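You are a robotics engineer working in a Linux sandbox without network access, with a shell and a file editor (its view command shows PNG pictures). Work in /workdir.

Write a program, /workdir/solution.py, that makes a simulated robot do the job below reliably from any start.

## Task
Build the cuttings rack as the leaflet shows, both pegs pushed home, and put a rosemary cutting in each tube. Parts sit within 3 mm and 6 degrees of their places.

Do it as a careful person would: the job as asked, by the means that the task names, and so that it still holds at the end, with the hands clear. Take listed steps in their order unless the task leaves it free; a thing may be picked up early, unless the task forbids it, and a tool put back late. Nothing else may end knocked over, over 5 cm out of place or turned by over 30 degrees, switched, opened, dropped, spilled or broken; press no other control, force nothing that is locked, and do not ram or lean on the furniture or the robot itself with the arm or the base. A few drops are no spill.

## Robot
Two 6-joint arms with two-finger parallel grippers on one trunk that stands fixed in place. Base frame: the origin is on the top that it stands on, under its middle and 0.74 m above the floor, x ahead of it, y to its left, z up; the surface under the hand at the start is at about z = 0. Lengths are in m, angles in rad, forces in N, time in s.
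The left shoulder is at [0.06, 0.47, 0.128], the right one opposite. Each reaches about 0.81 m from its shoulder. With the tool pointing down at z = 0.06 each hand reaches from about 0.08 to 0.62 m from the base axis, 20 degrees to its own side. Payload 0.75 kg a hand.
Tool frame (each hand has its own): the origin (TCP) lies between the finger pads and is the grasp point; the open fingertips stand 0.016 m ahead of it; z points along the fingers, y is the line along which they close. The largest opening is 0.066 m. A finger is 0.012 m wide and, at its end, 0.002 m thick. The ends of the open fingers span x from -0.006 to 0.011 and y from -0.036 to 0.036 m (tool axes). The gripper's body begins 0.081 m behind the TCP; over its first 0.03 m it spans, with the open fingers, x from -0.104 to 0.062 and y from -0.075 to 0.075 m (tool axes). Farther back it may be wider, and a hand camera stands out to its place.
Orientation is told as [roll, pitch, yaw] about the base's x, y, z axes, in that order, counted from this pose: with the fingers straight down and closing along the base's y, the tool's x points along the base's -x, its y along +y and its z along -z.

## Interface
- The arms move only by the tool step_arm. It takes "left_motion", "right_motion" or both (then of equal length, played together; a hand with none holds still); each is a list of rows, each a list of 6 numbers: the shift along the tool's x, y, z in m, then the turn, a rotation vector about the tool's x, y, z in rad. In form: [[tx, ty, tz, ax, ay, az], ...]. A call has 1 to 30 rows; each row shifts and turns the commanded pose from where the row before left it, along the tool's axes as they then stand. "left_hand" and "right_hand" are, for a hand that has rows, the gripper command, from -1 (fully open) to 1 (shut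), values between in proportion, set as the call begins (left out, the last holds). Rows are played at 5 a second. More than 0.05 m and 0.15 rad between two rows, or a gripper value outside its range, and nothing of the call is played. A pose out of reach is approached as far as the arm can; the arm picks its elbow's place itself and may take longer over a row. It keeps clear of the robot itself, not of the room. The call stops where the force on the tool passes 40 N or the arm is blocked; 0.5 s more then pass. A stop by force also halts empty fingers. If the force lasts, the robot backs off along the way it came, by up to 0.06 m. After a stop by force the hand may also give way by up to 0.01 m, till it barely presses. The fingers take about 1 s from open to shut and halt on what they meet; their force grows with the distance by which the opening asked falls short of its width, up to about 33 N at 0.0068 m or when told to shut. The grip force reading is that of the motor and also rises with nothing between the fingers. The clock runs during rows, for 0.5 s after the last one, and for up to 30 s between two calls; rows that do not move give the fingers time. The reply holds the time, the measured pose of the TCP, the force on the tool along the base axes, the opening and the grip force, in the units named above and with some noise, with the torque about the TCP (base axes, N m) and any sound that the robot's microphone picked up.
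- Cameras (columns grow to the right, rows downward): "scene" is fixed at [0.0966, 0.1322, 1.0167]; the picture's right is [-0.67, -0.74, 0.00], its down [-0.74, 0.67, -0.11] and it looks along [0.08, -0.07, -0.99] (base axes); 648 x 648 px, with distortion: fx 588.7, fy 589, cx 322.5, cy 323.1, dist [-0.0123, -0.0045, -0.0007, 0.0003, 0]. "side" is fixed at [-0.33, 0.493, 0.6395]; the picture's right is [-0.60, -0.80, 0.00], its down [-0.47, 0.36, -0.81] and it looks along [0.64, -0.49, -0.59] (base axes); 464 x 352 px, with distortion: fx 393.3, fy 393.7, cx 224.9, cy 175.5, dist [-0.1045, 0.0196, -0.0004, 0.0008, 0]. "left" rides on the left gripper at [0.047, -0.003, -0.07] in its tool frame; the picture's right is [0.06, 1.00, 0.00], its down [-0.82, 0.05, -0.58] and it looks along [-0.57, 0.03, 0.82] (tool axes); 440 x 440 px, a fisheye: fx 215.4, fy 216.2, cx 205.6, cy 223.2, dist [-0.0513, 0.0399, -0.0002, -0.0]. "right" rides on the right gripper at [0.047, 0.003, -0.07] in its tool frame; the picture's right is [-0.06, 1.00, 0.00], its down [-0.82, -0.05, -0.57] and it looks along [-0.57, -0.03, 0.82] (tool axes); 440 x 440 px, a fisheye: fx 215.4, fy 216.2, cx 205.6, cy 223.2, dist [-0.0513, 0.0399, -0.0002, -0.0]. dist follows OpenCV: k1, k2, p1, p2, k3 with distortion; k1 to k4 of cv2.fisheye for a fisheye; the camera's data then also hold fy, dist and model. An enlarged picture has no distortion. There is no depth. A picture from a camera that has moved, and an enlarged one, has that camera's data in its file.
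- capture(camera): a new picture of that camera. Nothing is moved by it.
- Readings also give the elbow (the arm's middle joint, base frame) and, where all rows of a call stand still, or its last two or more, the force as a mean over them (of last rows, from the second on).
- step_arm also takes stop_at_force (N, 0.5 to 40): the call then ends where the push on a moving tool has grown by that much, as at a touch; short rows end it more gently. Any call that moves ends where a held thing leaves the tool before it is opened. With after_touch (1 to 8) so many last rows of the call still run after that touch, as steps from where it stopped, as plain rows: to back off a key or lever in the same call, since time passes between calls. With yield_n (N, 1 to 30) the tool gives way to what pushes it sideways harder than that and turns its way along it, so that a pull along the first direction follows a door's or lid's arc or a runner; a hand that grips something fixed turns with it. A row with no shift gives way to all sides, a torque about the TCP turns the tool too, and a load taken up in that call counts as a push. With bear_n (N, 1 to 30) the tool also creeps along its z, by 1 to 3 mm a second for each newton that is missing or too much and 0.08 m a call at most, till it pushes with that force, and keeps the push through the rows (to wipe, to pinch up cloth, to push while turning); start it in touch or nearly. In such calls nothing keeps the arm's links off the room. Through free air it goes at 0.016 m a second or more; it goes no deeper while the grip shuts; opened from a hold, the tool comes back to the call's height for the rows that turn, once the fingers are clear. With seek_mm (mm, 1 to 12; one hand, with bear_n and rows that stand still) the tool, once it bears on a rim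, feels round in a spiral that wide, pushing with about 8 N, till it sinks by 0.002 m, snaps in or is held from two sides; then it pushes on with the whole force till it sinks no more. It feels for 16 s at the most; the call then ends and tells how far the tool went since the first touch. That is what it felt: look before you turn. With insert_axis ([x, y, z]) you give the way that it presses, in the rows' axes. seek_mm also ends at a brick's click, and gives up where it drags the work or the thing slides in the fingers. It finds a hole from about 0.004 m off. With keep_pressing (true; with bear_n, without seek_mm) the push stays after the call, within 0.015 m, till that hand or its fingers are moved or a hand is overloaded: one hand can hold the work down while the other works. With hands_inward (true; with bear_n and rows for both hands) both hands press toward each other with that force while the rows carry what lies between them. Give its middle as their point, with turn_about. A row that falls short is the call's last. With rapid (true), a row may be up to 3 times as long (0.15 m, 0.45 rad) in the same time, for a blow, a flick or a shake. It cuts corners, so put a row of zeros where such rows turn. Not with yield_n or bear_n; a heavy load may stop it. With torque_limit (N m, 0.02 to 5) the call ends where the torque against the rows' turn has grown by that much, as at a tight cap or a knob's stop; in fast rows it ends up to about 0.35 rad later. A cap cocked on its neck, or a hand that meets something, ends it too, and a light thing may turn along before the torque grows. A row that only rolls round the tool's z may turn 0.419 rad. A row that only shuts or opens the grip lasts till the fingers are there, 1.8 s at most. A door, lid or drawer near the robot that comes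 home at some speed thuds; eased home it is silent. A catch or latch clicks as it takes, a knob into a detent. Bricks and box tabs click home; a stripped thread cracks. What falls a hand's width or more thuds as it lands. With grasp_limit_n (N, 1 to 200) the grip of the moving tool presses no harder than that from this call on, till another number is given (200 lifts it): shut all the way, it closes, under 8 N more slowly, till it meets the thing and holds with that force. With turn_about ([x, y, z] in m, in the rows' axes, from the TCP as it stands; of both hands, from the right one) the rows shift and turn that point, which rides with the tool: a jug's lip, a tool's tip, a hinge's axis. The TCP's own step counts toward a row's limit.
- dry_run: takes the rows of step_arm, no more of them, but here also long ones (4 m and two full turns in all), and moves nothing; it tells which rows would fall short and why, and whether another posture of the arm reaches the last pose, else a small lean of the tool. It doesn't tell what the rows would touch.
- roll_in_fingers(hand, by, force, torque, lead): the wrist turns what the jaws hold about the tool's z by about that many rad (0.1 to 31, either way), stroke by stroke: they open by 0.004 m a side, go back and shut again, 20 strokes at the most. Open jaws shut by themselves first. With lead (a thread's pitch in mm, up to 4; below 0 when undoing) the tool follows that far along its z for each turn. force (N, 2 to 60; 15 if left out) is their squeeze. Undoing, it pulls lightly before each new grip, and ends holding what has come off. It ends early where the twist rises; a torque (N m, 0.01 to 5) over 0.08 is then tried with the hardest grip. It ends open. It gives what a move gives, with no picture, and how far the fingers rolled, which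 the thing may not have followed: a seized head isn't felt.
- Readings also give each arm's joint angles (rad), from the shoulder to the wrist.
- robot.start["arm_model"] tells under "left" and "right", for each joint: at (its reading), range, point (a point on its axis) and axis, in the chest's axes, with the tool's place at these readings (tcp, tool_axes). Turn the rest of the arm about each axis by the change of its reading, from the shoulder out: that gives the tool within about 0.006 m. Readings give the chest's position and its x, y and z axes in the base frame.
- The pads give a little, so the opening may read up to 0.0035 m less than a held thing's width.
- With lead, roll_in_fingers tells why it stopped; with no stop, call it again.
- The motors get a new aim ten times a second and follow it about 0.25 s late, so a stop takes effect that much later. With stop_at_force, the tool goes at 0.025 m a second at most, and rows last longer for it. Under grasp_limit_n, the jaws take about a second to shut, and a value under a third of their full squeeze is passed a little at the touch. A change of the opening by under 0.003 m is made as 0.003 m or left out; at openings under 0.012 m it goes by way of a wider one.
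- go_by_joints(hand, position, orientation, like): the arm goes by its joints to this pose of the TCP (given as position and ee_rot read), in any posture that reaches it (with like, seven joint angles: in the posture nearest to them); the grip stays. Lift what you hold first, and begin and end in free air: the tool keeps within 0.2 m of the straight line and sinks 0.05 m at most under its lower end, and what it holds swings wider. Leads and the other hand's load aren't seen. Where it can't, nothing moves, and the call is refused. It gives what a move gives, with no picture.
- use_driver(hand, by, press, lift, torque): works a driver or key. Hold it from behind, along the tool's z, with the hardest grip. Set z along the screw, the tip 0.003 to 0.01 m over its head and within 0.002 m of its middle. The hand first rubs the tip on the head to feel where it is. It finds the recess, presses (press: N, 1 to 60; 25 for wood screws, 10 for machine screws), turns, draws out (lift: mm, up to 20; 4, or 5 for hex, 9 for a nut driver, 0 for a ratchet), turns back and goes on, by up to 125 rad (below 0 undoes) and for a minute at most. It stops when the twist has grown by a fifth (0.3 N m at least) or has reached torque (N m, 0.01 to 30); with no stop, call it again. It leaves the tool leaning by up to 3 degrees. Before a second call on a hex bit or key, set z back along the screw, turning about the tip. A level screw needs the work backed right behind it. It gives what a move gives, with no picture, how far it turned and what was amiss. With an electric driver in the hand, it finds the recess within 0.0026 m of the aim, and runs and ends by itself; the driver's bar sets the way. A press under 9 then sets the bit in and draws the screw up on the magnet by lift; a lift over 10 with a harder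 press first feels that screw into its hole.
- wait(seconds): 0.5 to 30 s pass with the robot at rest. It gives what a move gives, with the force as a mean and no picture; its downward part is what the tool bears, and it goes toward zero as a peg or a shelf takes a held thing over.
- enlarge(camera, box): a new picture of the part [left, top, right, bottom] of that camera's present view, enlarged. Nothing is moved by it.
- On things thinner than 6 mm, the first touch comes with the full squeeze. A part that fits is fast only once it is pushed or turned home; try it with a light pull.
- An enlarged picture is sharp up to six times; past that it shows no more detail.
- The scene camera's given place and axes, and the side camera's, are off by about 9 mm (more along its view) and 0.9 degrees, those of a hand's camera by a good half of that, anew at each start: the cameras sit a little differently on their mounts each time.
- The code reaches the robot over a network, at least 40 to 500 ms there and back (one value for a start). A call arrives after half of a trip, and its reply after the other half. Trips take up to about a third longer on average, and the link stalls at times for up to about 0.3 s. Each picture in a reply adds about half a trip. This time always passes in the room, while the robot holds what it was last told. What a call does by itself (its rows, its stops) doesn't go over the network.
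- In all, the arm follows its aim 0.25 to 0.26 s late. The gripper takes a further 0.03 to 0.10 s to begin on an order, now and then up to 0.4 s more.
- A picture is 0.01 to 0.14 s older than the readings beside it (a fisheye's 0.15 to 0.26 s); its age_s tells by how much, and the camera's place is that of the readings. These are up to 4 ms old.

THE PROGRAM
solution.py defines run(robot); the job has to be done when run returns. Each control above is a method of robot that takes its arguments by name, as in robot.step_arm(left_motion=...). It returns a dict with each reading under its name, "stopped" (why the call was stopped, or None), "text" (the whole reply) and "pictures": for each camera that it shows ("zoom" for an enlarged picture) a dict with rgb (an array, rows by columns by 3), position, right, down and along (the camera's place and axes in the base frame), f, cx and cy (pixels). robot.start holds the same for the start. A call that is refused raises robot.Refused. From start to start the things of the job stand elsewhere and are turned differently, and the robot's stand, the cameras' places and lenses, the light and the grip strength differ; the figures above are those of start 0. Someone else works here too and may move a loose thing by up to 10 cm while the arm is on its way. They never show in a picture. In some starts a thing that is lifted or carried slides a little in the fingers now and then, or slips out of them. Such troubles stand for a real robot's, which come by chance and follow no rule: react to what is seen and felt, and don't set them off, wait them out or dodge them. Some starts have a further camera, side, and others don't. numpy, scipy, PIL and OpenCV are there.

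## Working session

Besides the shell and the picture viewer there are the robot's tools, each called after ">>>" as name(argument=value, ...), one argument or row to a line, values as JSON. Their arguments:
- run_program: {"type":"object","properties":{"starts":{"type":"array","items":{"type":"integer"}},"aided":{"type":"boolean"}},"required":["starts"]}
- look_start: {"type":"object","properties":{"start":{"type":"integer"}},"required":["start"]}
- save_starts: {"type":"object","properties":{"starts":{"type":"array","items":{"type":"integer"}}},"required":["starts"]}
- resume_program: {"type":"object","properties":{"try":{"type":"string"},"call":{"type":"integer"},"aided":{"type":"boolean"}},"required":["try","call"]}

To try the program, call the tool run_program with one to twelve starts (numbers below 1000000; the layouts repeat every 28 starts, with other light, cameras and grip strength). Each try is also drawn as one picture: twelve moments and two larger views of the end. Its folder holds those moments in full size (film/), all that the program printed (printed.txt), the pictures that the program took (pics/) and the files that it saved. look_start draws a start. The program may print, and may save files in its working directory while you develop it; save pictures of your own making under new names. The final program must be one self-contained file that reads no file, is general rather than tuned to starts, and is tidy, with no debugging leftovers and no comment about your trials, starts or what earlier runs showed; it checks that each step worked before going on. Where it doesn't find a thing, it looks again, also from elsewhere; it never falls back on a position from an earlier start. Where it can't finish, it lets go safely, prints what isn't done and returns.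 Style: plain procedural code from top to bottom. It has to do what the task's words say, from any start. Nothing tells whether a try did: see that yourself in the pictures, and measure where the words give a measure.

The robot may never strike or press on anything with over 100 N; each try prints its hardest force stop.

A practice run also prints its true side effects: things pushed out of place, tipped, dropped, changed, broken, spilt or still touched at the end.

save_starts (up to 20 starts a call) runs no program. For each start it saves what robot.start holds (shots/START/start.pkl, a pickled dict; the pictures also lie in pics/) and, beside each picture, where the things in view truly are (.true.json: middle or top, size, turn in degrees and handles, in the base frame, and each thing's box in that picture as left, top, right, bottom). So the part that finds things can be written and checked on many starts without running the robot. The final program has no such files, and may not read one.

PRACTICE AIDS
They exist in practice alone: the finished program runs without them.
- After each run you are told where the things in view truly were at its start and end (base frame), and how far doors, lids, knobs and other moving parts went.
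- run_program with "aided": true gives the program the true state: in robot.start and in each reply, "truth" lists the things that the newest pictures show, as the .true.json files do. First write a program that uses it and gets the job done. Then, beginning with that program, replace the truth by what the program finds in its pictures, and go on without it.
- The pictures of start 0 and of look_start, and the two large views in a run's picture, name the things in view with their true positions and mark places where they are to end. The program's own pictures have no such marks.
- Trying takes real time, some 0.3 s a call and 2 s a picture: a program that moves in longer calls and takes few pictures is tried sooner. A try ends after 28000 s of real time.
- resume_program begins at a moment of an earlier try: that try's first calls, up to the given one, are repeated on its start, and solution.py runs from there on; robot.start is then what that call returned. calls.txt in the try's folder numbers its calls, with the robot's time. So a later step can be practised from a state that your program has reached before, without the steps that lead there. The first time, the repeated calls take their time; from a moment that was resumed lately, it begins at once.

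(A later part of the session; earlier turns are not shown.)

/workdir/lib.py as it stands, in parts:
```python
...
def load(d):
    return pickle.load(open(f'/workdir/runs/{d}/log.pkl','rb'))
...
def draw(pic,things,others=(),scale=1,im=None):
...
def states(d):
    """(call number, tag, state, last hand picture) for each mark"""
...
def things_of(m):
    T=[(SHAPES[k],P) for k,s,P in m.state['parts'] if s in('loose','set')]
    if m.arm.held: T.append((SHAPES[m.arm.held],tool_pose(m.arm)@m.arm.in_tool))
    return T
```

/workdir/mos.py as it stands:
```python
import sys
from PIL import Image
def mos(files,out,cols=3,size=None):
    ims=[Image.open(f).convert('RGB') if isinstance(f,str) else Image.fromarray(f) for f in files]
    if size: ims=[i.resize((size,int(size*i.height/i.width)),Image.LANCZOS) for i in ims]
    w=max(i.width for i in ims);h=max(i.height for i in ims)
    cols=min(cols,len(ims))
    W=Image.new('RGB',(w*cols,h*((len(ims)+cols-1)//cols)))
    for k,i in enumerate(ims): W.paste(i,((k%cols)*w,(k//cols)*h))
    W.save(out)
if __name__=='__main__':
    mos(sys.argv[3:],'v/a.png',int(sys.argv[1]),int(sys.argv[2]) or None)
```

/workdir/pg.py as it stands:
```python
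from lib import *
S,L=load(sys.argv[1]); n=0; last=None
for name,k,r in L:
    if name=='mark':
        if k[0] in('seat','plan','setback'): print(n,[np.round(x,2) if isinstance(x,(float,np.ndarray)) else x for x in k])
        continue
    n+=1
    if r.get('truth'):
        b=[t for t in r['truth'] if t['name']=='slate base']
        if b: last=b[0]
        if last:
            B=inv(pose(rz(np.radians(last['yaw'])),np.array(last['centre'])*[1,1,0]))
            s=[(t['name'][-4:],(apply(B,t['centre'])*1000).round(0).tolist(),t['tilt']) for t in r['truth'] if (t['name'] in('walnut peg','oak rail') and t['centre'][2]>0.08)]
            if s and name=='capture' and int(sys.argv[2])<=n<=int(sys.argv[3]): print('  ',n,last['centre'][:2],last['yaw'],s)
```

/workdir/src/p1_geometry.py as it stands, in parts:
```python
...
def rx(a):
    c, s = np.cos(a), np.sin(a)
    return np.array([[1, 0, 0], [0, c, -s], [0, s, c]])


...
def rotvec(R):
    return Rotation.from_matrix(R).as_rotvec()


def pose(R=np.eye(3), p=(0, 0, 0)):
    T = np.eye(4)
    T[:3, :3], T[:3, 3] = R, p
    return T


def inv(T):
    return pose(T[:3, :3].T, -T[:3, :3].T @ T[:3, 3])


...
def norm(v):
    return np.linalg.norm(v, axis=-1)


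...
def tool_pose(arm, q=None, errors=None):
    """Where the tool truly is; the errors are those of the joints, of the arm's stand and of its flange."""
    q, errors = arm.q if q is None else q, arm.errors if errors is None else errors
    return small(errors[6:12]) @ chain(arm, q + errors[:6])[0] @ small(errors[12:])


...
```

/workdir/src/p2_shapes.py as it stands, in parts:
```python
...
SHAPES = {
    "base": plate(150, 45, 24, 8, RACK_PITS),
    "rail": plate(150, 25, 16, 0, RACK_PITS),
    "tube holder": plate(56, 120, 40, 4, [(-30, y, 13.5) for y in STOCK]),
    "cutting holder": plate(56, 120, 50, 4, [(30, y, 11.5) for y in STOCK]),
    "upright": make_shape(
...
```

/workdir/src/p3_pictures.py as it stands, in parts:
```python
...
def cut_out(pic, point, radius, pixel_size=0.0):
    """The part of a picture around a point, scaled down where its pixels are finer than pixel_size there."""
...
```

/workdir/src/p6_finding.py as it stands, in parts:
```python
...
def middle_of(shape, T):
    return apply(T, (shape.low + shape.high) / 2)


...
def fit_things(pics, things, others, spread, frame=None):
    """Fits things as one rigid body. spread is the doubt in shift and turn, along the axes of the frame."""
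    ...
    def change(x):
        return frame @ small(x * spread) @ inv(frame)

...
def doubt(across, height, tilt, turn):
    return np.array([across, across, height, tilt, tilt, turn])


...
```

```bash
cd /workdir; cat runs/018_start7/debug.txt
```

```text
120 t256 centre [-0.   0.1  0.2] [-0.12 -0.36  1.19  0.   -0.83 -0.1 ]
121 t257 one [-0.2   0.09  0.1 ] [-0.52  0.03  0.29  0.01 -0.33 -0.51]
122 t258 one [-0.3   0.09  0.  ] [-0.72  0.23 -0.34  0.01  0.09 -0.72]
123 t259 one [-0.4   0.09 -0.1 ] [-0.91  0.45 -0.99 -0.    0.54  0.08]
124 t260 one [-0.5   0.09 -0.1 ] [-1.11  0.63 -1.25  0.    0.62 -0.12]
125 t260 one [-0.5  -0.01 -0.2 ] [-0.99  0.97 -2.08 -0.    1.1  -0.01]
126 t261 one [-0.79 -0.22 -0.3 ] [-1.37  2.17 -4.18  0.01  1.97 -0.4 ]
127 t262 one [-0.89 -0.22 -0.4 ] [-1.57  2.37 -4.81  0.01  2.39 -0.61]
128 t263 one [-0.99 -0.23 -0.4 ] [-1.77  2.55 -5.08  0.01  2.47 -0.81]
129 t264 one [-0.99 -0.23 -0.4 ] [-1.77  2.55 -5.08  0.01  2.47 -0.81]
130 t265 one [-1.09 -0.23 -0.4 ] [-1.97  2.73 -5.34  0.02  2.55 -1.01]
131 t266 one [-1.09 -0.23 -0.4 ] [-1.97  2.73 -5.34  0.02  2.55 -1.01]
132 t266 one [-1.19 -0.23 -0.5 ] [-1.76  2.6  -5.47 -0.88  2.36 -0.83]
133 t269 twelve [-1.29 -0.23 -0.4 ] [-1.96  2.76 -5.37 -0.88  2.09 -1.03]
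134 t272 twelve [-1.29 -0.13 -0.19] [-2.07  2.41 -4.18 -0.88  1.26 -1.13]
135 t275 twelve [-1.39 -0.14 -0.2 ] [-2.69  2.92 -4.95  0.03  1.96 -1.72]
136 t278 twelve [-1.49 -0.14 -0.1 ] [-2.89  3.08 -4.86  0.04  1.69 -1.91]
137 t282 twelve [-1.59 -0.05 -0.  ] [-3.18  2.95 -4.33  0.    1.33 -0.21]
138 t283 wait [-1.59 -0.05 -0.  ] [-3.18  2.95 -4.33  0.    1.33 -0.21]
139 t285 wait [-1.69 -0.05  0.1 ] [-3.39  3.11 -4.23  0.01  1.06 -0.4 ]
140 t287 wait [-1.69 -0.05  0.1 ] [-3.39  3.11 -4.23  0.01  1.06 -0.4 ]
141 t288 wait [-1.69 -0.05  0.1 ] [-3.39  3.11 -4.23  0.01  1.06 -0.4 ]
142 t290 wait [-1.69 -0.05  0.19] [-2.96  4.4  -5.78 -0.92  3.11 -0.07]
143 t291 up [-3.32 -2.23 30.25] [ -4.51   5.76  92.6    0.13 -92.14  -0.98]
144 t293 down [-3.12 -2.22 30.85] [ -4.1    5.01  95.7    0.13 -94.49  -0.54]
145 t294 down [-2.34 -1.01 30.64] [ -3.22   3.4   97.37  -1.31 -89.55   0.02]
146 t296 down [-2.34 -1.2  28.45] [ -3.41   4.01  89.11  -0.39 -83.67  -0.13]
147 t298 down [-2.15 -0.88 25.35] [ -3.57   3.7   79.21   0.05 -74.29  -0.37]
148 t299 down [-2.05 -0.76 23.17] [ -2.86   2.95  72.98  -1.32 -69.07   0.1 ]
149 t301 down [-1.96 -0.45 21.27] [ -3.01   2.72  66.97  -1.33 -62.8   -0.14]
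150 t303 down [-1.67 -0.14 19.65] [ -3.15   3.99  59.75  -0.45 -54.12  -0.35]
151 t304 down [-1.77 -0.03 16.37] [ -3.06   3.25  49.84  -1.35 -46.13  -0.46]
152 t306 down [-1.67 -0.41 14.57] [ -2.82   3.76  43.11  -0.44 -41.67  -0.19]
153 t308 down [-1.38 -0.   13.07] [ -2.68   2.47  39.99  -0.45 -37.23  -0.12]
154 t309 down [-1.38 -0.18  9.79] [ -1.85   2.92  28.36  -1.8  -27.84  -0.53]
155 t311 down [-1.19  0.43  8.07] [ -2.53   3.18  22.29  -0.93 -19.29  -0.3 ]
156 t313 down [-1.19  0.24  6.18] [ -2.72   3.06  16.15  -0.01 -14.8   -0.49]
157 t314 down [-1.3   0.25  2.99] [-2.09  3.4   5.01 -1.83 -4.89 -0.12]
158 t316 up [-3.3  -3.22 30.2 ] [ -2.35   3.92  95.    -2.08 -99.48  -0.98]
159 t316 down [-3.3  -3.32 30.6 ] [  -2.23    4.01   96.21   -2.08 -100.78   -0.85]
160 t317 down [-2.81 -2.51 30.58] [ -2.34   3.16  97.45  -1.66 -97.54  -0.97]
161 t318 down [-2.23 -1.5  30.64] [ -2.86   3.5   97.23  -0.39 -91.31   0.55]
162 t319 down [-1.74 -0.79 30.52] [ -2.66   3.72  96.52  -0.41 -86.32  -0.38]
163 t320 down [-1.95 -0.88 26.65] [ -2.95   3.29  84.16  -0.42 -77.94   0.24]
164 t321 down [-1.85 -0.95 22.96] [ -2.23   3.34  71.75  -1.34 -68.22   0.72]
165 t321 down [-1.36 -0.54 21.95] [ -2.08   3.64  67.94  -0.47 -61.97   0.84]
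166 t322 down [-1.17 -0.13 20.05] [ -2.14   2.86  62.73  -0.48 -55.95   0.68]
167 t323 down [-1.07 -0.02 17.76] [ -2.48   2.04  56.27   0.44 -50.42   0.36]
168 t324 down [-1.08 -0.3  14.97] [ -1.52   2.83  45.8   -0.93 -42.51   1.08]
169 t325 down [-1.28 -0.29 12.58] [ -1.93   2.43  38.39  -0.91 -36.93   0.59]
170 t326 down [-0.98 -0.27  9.78] [ -1.33   2.86  28.44  -0.93 -27.37   1.04]
171 t327 down [-1.09  0.33  8.07] [ -2.21   3.32  22.09  -0.94 -19.22   0.01]
172 t327 down [-0.7   0.25  6.87] [ -1.29   3.26  18.18  -0.97 -15.22   0.87]
```

```bash
cd /workdir; python - <<'E'
from lib import *
S,L=load('018_start7')
for nm,k,r in L[:26:2]:
    if nm!='mark' and 'right_position' in r: print(r['time'],r['right_position'],r['right_ee_rot'],r['right_joint angles'],r['chest position'],r['left_position'],r['right_force'])
print(L[3][2]['text'])
E
```

```text
255.3 [0.2805, -0.0931, 0.2205] [-0.024, -0.01, 1.522] [1.049, 0.253, 0.0, 1.262, -0.017, 1.606, -0.475] [-0.0, 0.0001, 0.1281] [0.2472, 0.5972, 0.3192] [-3.6, -4.1, -4.1]
257.0 [0.2803, -0.093, 0.2206] [-0.024, -0.01, 1.522] [1.049, 0.253, 0.0, 1.262, -0.017, 1.606, -0.475] [-0.0, 0.0001, 0.1281] [0.2471, 0.5971, 0.3193] [1.5, 3.3, 0.2]
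258.7 [0.2801, -0.093, 0.2204] [-0.024, -0.01, 1.523] [1.051, 0.253, 0.0, 1.262, -0.017, 1.606, -0.475] [-0.0, 0.0001, 0.1281] [0.2471, 0.5971, 0.3193] [1.1, 2.3, -0.8]
260.4 [0.28, -0.0931, 0.2203] [-0.024, -0.01, 1.523] [1.051, 0.253, 0.0, 1.264, -0.017, 1.606, -0.475] [-0.0, 0.0001, 0.1281] [0.2471, 0.5971, 0.3193] [1.4, 2.2, -0.3]
262.1 [0.2796, -0.0933, 0.2201] [-0.024, -0.01, 1.523] [1.051, 0.253, 0.0, 1.264, -0.017, 1.606, -0.475] [-0.0, 0.0001, 0.1281] [0.2471, 0.5971, 0.3193] [1.6, 2.5, -0.1]
263.8 [0.2795, -0.0933, 0.2201] [-0.024, -0.01, 1.523] [1.051, 0.253, 0.0, 1.264, -0.017, 1.606, -0.475] [-0.0, 0.0001, 0.1281] [0.2471, 0.5971, 0.3193] [0.6, 2.0, -0.2]
265.5 [0.2794, -0.0933, 0.2201] [-0.024, -0.01, 1.523] [1.051, 0.253, 0.0, 1.264, -0.017, 1.606, -0.475] [-0.0, 0.0001, 0.1281] [0.2471, 0.5971, 0.3194] [1.6, 1.2, 0.0]
269.4 [0.2792, -0.0933, 0.2201] [-0.023, -0.01, 1.523] [1.051, 0.251, 0.0, 1.265, -0.017, 1.606, -0.475] [-0.0, 0.0001, 0.1281] [0.247, 0.5971, 0.3194] [0.7, 0.8, -0.8]
275.4 [0.2791, -0.0932, 0.2203] [-0.024, -0.01, 1.523] [1.052, 0.251, 0.0, 1.265, -0.017, 1.606, -0.475] [-0.0, 0.0001, 0.1281] [0.247, 0.5971, 0.3195] [0.4, 0.9, -2.1]
281.6 [0.2789, -0.0931, 0.2205] [-0.024, -0.01, 1.525] [1.052, 0.251, 0.0, 1.265, -0.016, 1.606, -0.475] [-0.0, 0.0001, 0.1281] [0.247, 0.597, 0.3195] [-0.3, 1.1, -0.5]
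284.9 [0.2788, -0.0931, 0.2206] [-0.024, -0.01, 1.525] [1.052, 0.251, 0.0, 1.265, -0.016, 1.606, -0.475] [-0.0, 0.0001, 0.1281] [0.2469, 0.597, 0.3195] [-1.0, 0.4, -2.1]
288.2 [0.2788, -0.0931, 0.2206] [-0.024, -0.01, 1.525] [1.052, 0.251, 0.0, 1.265, -0.016, 1.606, -0.475] [-0.0, 0.0001, 0.1281] [0.2469, 0.597, 0.3196] [0.0, 0.1, -0.7]
291.1 [0.2771, -0.0951, 0.2508] [-0.027, -0.016, 1.524] [1.052, 0.25, 0.0, 1.164, -0.016, 1.702, -0.475] [-0.0, 0.0001, 0.1281] [0.2469, 0.597, 0.3196] [-3.7, -6.0, -5.4]
time: 257.8
left_position: [0.2471, 0.5971, 0.3193]
left_ee_rot: [-0.002, -0.005, 0.6]
left_force: [0.5, 0.4, -0.3]
left_mean force: [0.52, 0.6, 0.05]
left_wrist_torque: [0.01, 0.03, -0.02]
left_opening: 0.066
left_grip_force: 0.0
left_joint angles: [-0.599, -0.396, 0.0, 1.658, 0.002, 1.876, 0.0]
left_elbow: [0.01, 0.4361, 0.4282]
right_position: [0.2802, -0.093, 0.2205]
right_ee_rot: [-0.024, -0.01, 1.522]
right_force: [1.5, 3.1, 0.8]
right_mean force: [1.89, 2.44, 0.45]
right_wrist_torque: [-0.03, 0.04, 0.02]
right_opening: 0.0492
right_grip_force: 32.7
right_joint angles: [1.051, 0.253, 0.0, 1.262, -0.017, 1.606, -0.475]
right_elbow: [0.1259, -0.3551, 0.4039]
right joints allow a turn about the tool's z of: [3.491, -2.443]
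chest position: [-0.0, 0.0001, 0.1281]
chest axes: [[1.0, 0.0, 0.0], [0.0, 1.0, 0.0], [0.0, 0.0, 1.0]]
```

```bash
cd /workdir; ls runs/016_start3/pics | grep -E "(left|right).png" | tail -16 | tr '\n' ' '; python - <<'E'
from lib import *
fs=sorted(f for f in glob.glob('runs/016_start3/pics/*.png') if 'left' in f or 'right' in f)[-16:-4]
mos([cv2.imread(f)[...,::-1].copy() for f in fs],'v/a.png',4,360)
E
```

```text
450_left.png 455_right.png 458_right.png 464_right.png 468_right.png 470_right.png 476_right.png 478_right.png 483_right.png 490_left.png 493_left.png 499_left.png 502_left.png 513_left.png 523_left.png 533_left.png 
```

View /workdir/v/a.png

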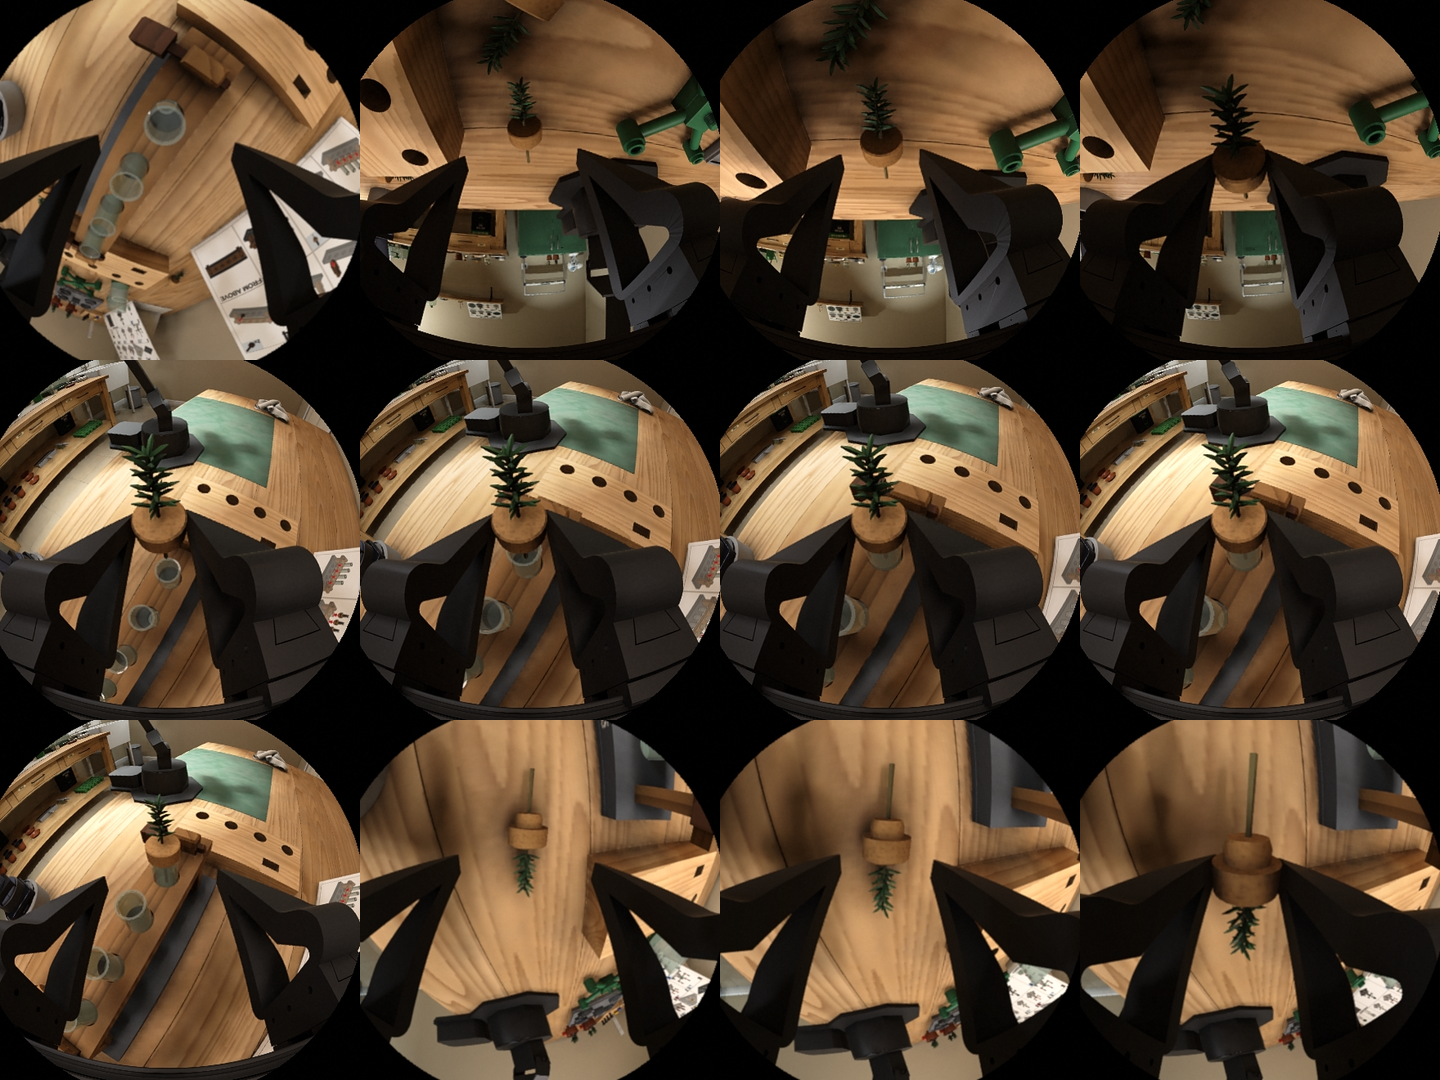

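```bash
cd /workdir; python - <<'E'
from lib import *
mos([cv2.imread(f'runs/016_start3/pics/{n}_left.png')[...,::-1].copy() for n in (502,533)],'v/a.png',2,550)
E
python pg.py 016_start3 0 0; python - <<'E'
import sys; sys.path.insert(0,'/workdir')
from lib import *
S,L=load('016_start3'); n=0
for name,k,r in L:
    if name=='mark':
        if n>130: print('    ',[np.round(x,2).tolist() if isinstance(x,(float,np.ndarray)) else x for x in k])
        continue
    n+=1
    if n>130 and name=='capture': print(n,[(t['name'][-4:],t['centre'],t['tilt'],t['yaw']) for t in r['truth'] if t['name']=='walnut peg'])
E
```

```text
41 ['plan', 'upright', 'left', np.float64(0.04), np.float64(0.0), None]
70 ['seat', np.float64(0.69), array([ 0.01, -0.19, -0.04]), array([ 0.03, -0.06,  0.  ])]
70 ['plan', 'upright', 'right', np.float64(0.05), np.float64(0.0), None]
99 ['seat', np.float64(0.74), array([-0.27,  0.2 , -0.61]), array([ 0.12,  0.21, -0.2 ])]
99 ['plan', 'rail', 'left', np.float64(0.03), np.float64(0.0), None]
133 ['seat', np.float64(0.86), array([-0.05,  0.22, -0.51]), array([ 0.04, -0.1 , -0.03])]
133 ['plan', 'peg', 'left', np.float64(1.79), np.float64(90.0), None]
172 ['seat', np.float64(0.72), array([ 0.38, -0.41,  0.34]), array([ 0.25, -0.39, -0.12])]
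172 ['plan', 'peg', 'right', np.float64(0.51), np.float64(90.0), None]
133 [(' peg', [0.281, 0.265, 0.05], 0, 112.0), (' peg', [0.292, -0.173, 0.06], 0, -105.0)]
     ['rack', 0.78, 264, [0.2, -0.35, 0.37, -0.01, 0.0, -0.02]]
     ['seat', 0.86, [-0.05, 0.22, -0.51], [0.04, -0.1, -0.03]]
     ['plan', 'peg', 'left', 1.79, 90.0, None]
137 [(' peg', [0.281, 0.265, 0.05], 0, 112.0), (' peg', [0.292, -0.173, 0.06], 0, -105.0)]
     ['look', 'peg', 0.65, [0.24, 0.27, -0.24], [-0.07, 0.17, -0.25]]
140 [(' peg', [0.281, 0.265, 0.05], 0, 112.0), (' peg', [0.292, -0.173, 0.06], 0, -105.0)]
     ['look', 'peg', 0.71, [-0.21, -0.22, 0.18], [0.09, 0.12, 0.07]]
146 [(' peg', [0.28, 0.266, 0.089], 1, 112.0), (' peg', [0.292, -0.173, 0.06], 0, -105.0)]
     ['grip', 'peg', 0.77, 144, [-0.4, -0.0, -1.05, 0.11, -0.26, -0.14]]
149 [(' peg', [0.176, 0.176, 0.107], 0, -90.0), (' peg', [0.292, -0.173, 0.06], 0, -105.0)]
     ['grip', 'peg', 0.73, 143, [-0.05, 0.02, 0.01, 0.09, 0.39, -0.13]]
     ['rack', 0.82, 111, [0.07, -0.09, -0.18, -0.0, 0.0, -0.03]]
151 [(' peg', [0.19, 0.175, 0.105], 1, -90.0), (' peg', [0.292, -0.173, 0.06], 0, -105.0)]
     ['grip', 'peg', 0.71, 143, [-0.01, 0.01, -0.02, 0.1, -0.04, -0.06]]
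     ['rack', 0.85, 165, [0.25, -0.2, -0.01, 0.02, 0.02, 0.06]]
165 [(' peg', [0.25, 0.174, 0.107], 4, -90.0), (' peg', [0.292, -0.173, 0.06], 0, -105.0)]
     ['grip', 'peg', 0.64, 91, [-0.11, -0.07, 0.14, 0.07, -0.58, 0.21]]
167 [(' peg', [0.251, 0.174, 0.107], 4, -90.0), (' peg', [0.292, -0.173, 0.06], 0, -105.0)]
     ['grip', 'peg', 0.61, 91, [-0.02, -0.02, -0.01, 0.05, -0.07, 0.02]]
172 [(' peg', [0.243, 0.174, 0.104], 2, -90.0), (' peg', [0.292, -0.173, 0.06], 0, -105.0)]
     ['rack', 0.78, 443, [-0.0, 0.09, 0.04, 0.01, 0.0, 0.05]]
     ['seat', 0.72, [0.38, -0.41, 0.34], [0.25, -0.39, -0.12]]
     ['plan', 'peg', 'right', 0.51, 90.0, None]
```

View /workdir/v/a.png

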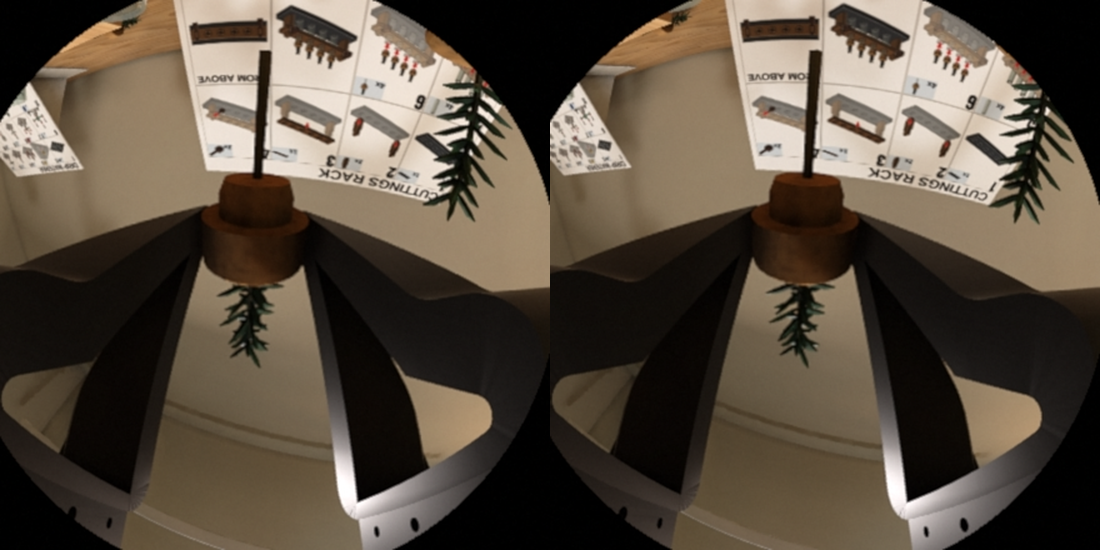

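```bash
cd /workdir; python - <<'E'
from lib import *
ims=[]
for d,ns in (('016_start3',(149,151,172)),('016_start2',(190,192,206))):
    M=states(d)
    for n in ns:
        m=[m for m in M if m.n==n][-1]; ims.append(m.pic.rgb); print(m.arm.in_tool[:3,2])
mos(ims,'v/a.png',3,400)
E
```

```text
[-1.     0.005  0.002]
[-1.     0.006  0.001]
[-1.     0.002 -0.01 ]
[1.    0.002 0.008]
[ 1.     0.001 -0.   ]
[ 1.     0.001 -0.   ]
```

View /workdir/v/a.png

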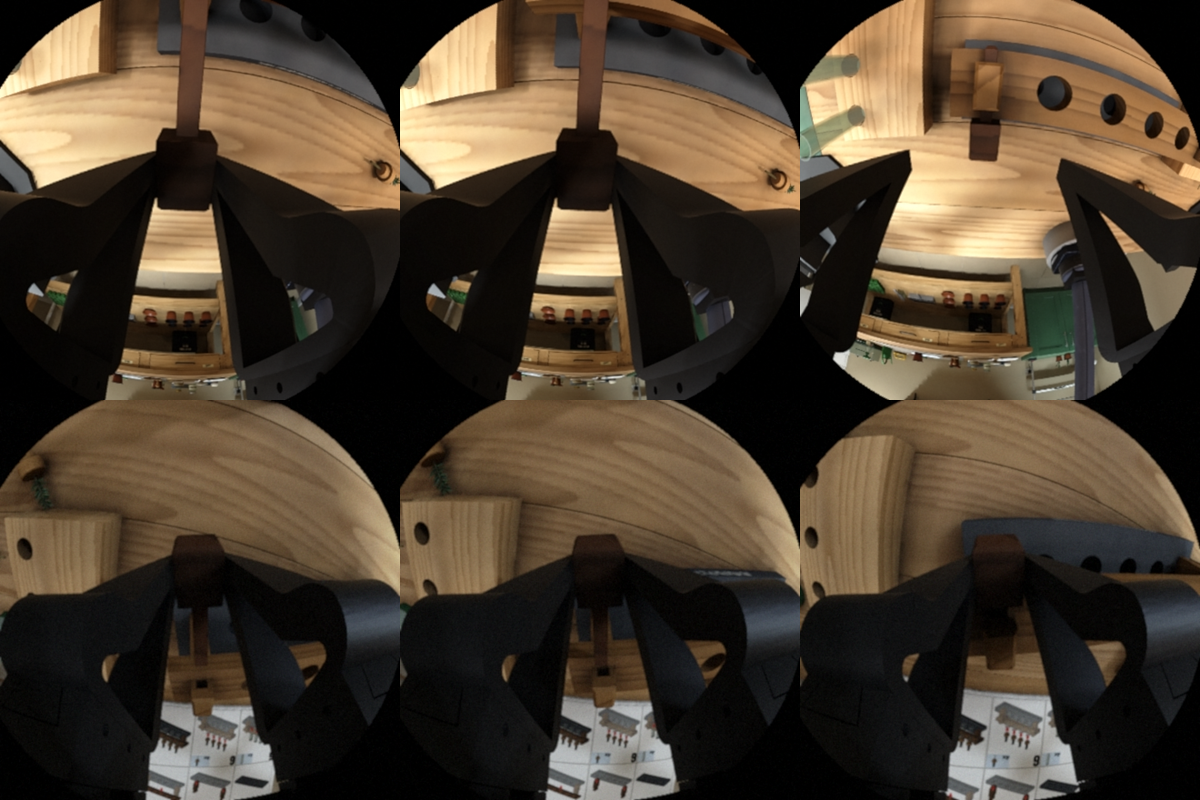

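```bash
cd /workdir; cat > c13.py <<'E'
from lib import *
ims=[]
for d,n in (('016_start4',174),('016_start4',213),('016_start2',174),('016_start3',172)):
    m=[m for m in states(d) if m.n==n][-1]; th=things_of(m); B=[P for k,s,P in m.state['parts'] if k=='base'][0]
    pegs=[t for t in th if t[0] is SHAPES['peg']]; peg=min(pegs,key=lambda t:norm((t[1]-tool_pose(m.arm))[:3,3])); oth=[t for t in th if t is not peg]
    x=np.sign((inv(B)@peg[1])[0,3])*0.125
    for droop,sp in ((0,doubt(0.002,0.002,0.015,0.015)),(1,np.array([0.0005,0.0005,0.003,0.01,0.01,0.02]))):
        goal=B@pose(rx(np.pi/2),(x,-0.025,0.1051))
        g=goal@pose(p=(0,0,-0.025))@pose(rx(0.03*droop))@pose(p=(0,0,0.025))
        fit=fit_things([m.pic],[(SHAPES['peg'],g)],oth,sp,g if droop else None); T=fit.change@g; off=inv(goal)@T
        print(d,n,round(fit.support,2),fit.count,off[:3,3]*1000,np.degrees(rotvec(off[:3,:3])))
    c=cut_out(m.pic,middle_of(SHAPES['peg'],T),0.04); s=440/c.rgb.shape[0]; c.rgb=(255*(c.rgb/255)**0.6).astype(np.uint8)
    ims.append(cv2.resize(draw(c,oth+[(SHAPES['peg'],T)],scale=s),(440,440)))
mos(ims,'v/a.png',4)
E
python c13.py
```

```text
016_start4 174 0.66 133 [-0.269  0.128  1.651] [ 0.228 -0.009 -0.067]
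016_start4 174 0.74 150 [-0.203 -0.766  1.662] [ 1.828  0.01  -0.006]
016_start4 213 0.77 130 [-0.269 -0.627  0.177] [ 0.266 -0.059 -0.001]
016_start4 213 0.81 133 [-0.234 -0.735  0.123] [ 1.799 -0.021  0.034]
016_start2 174 0.74 130 [ 0.123 -0.71   0.278] [0.23  0.231 0.026]
016_start2 174 0.77 133 [ 0.105 -0.771  0.298] [ 1.765  0.17  -0.052]
016_start3 172 0.72 131 [ 0.38  -0.411  0.344] [ 0.253 -0.386 -0.119]
016_start3 172 0.75 132 [ 0.282 -0.757  0.259] [ 1.8   -0.049 -0.284]
```

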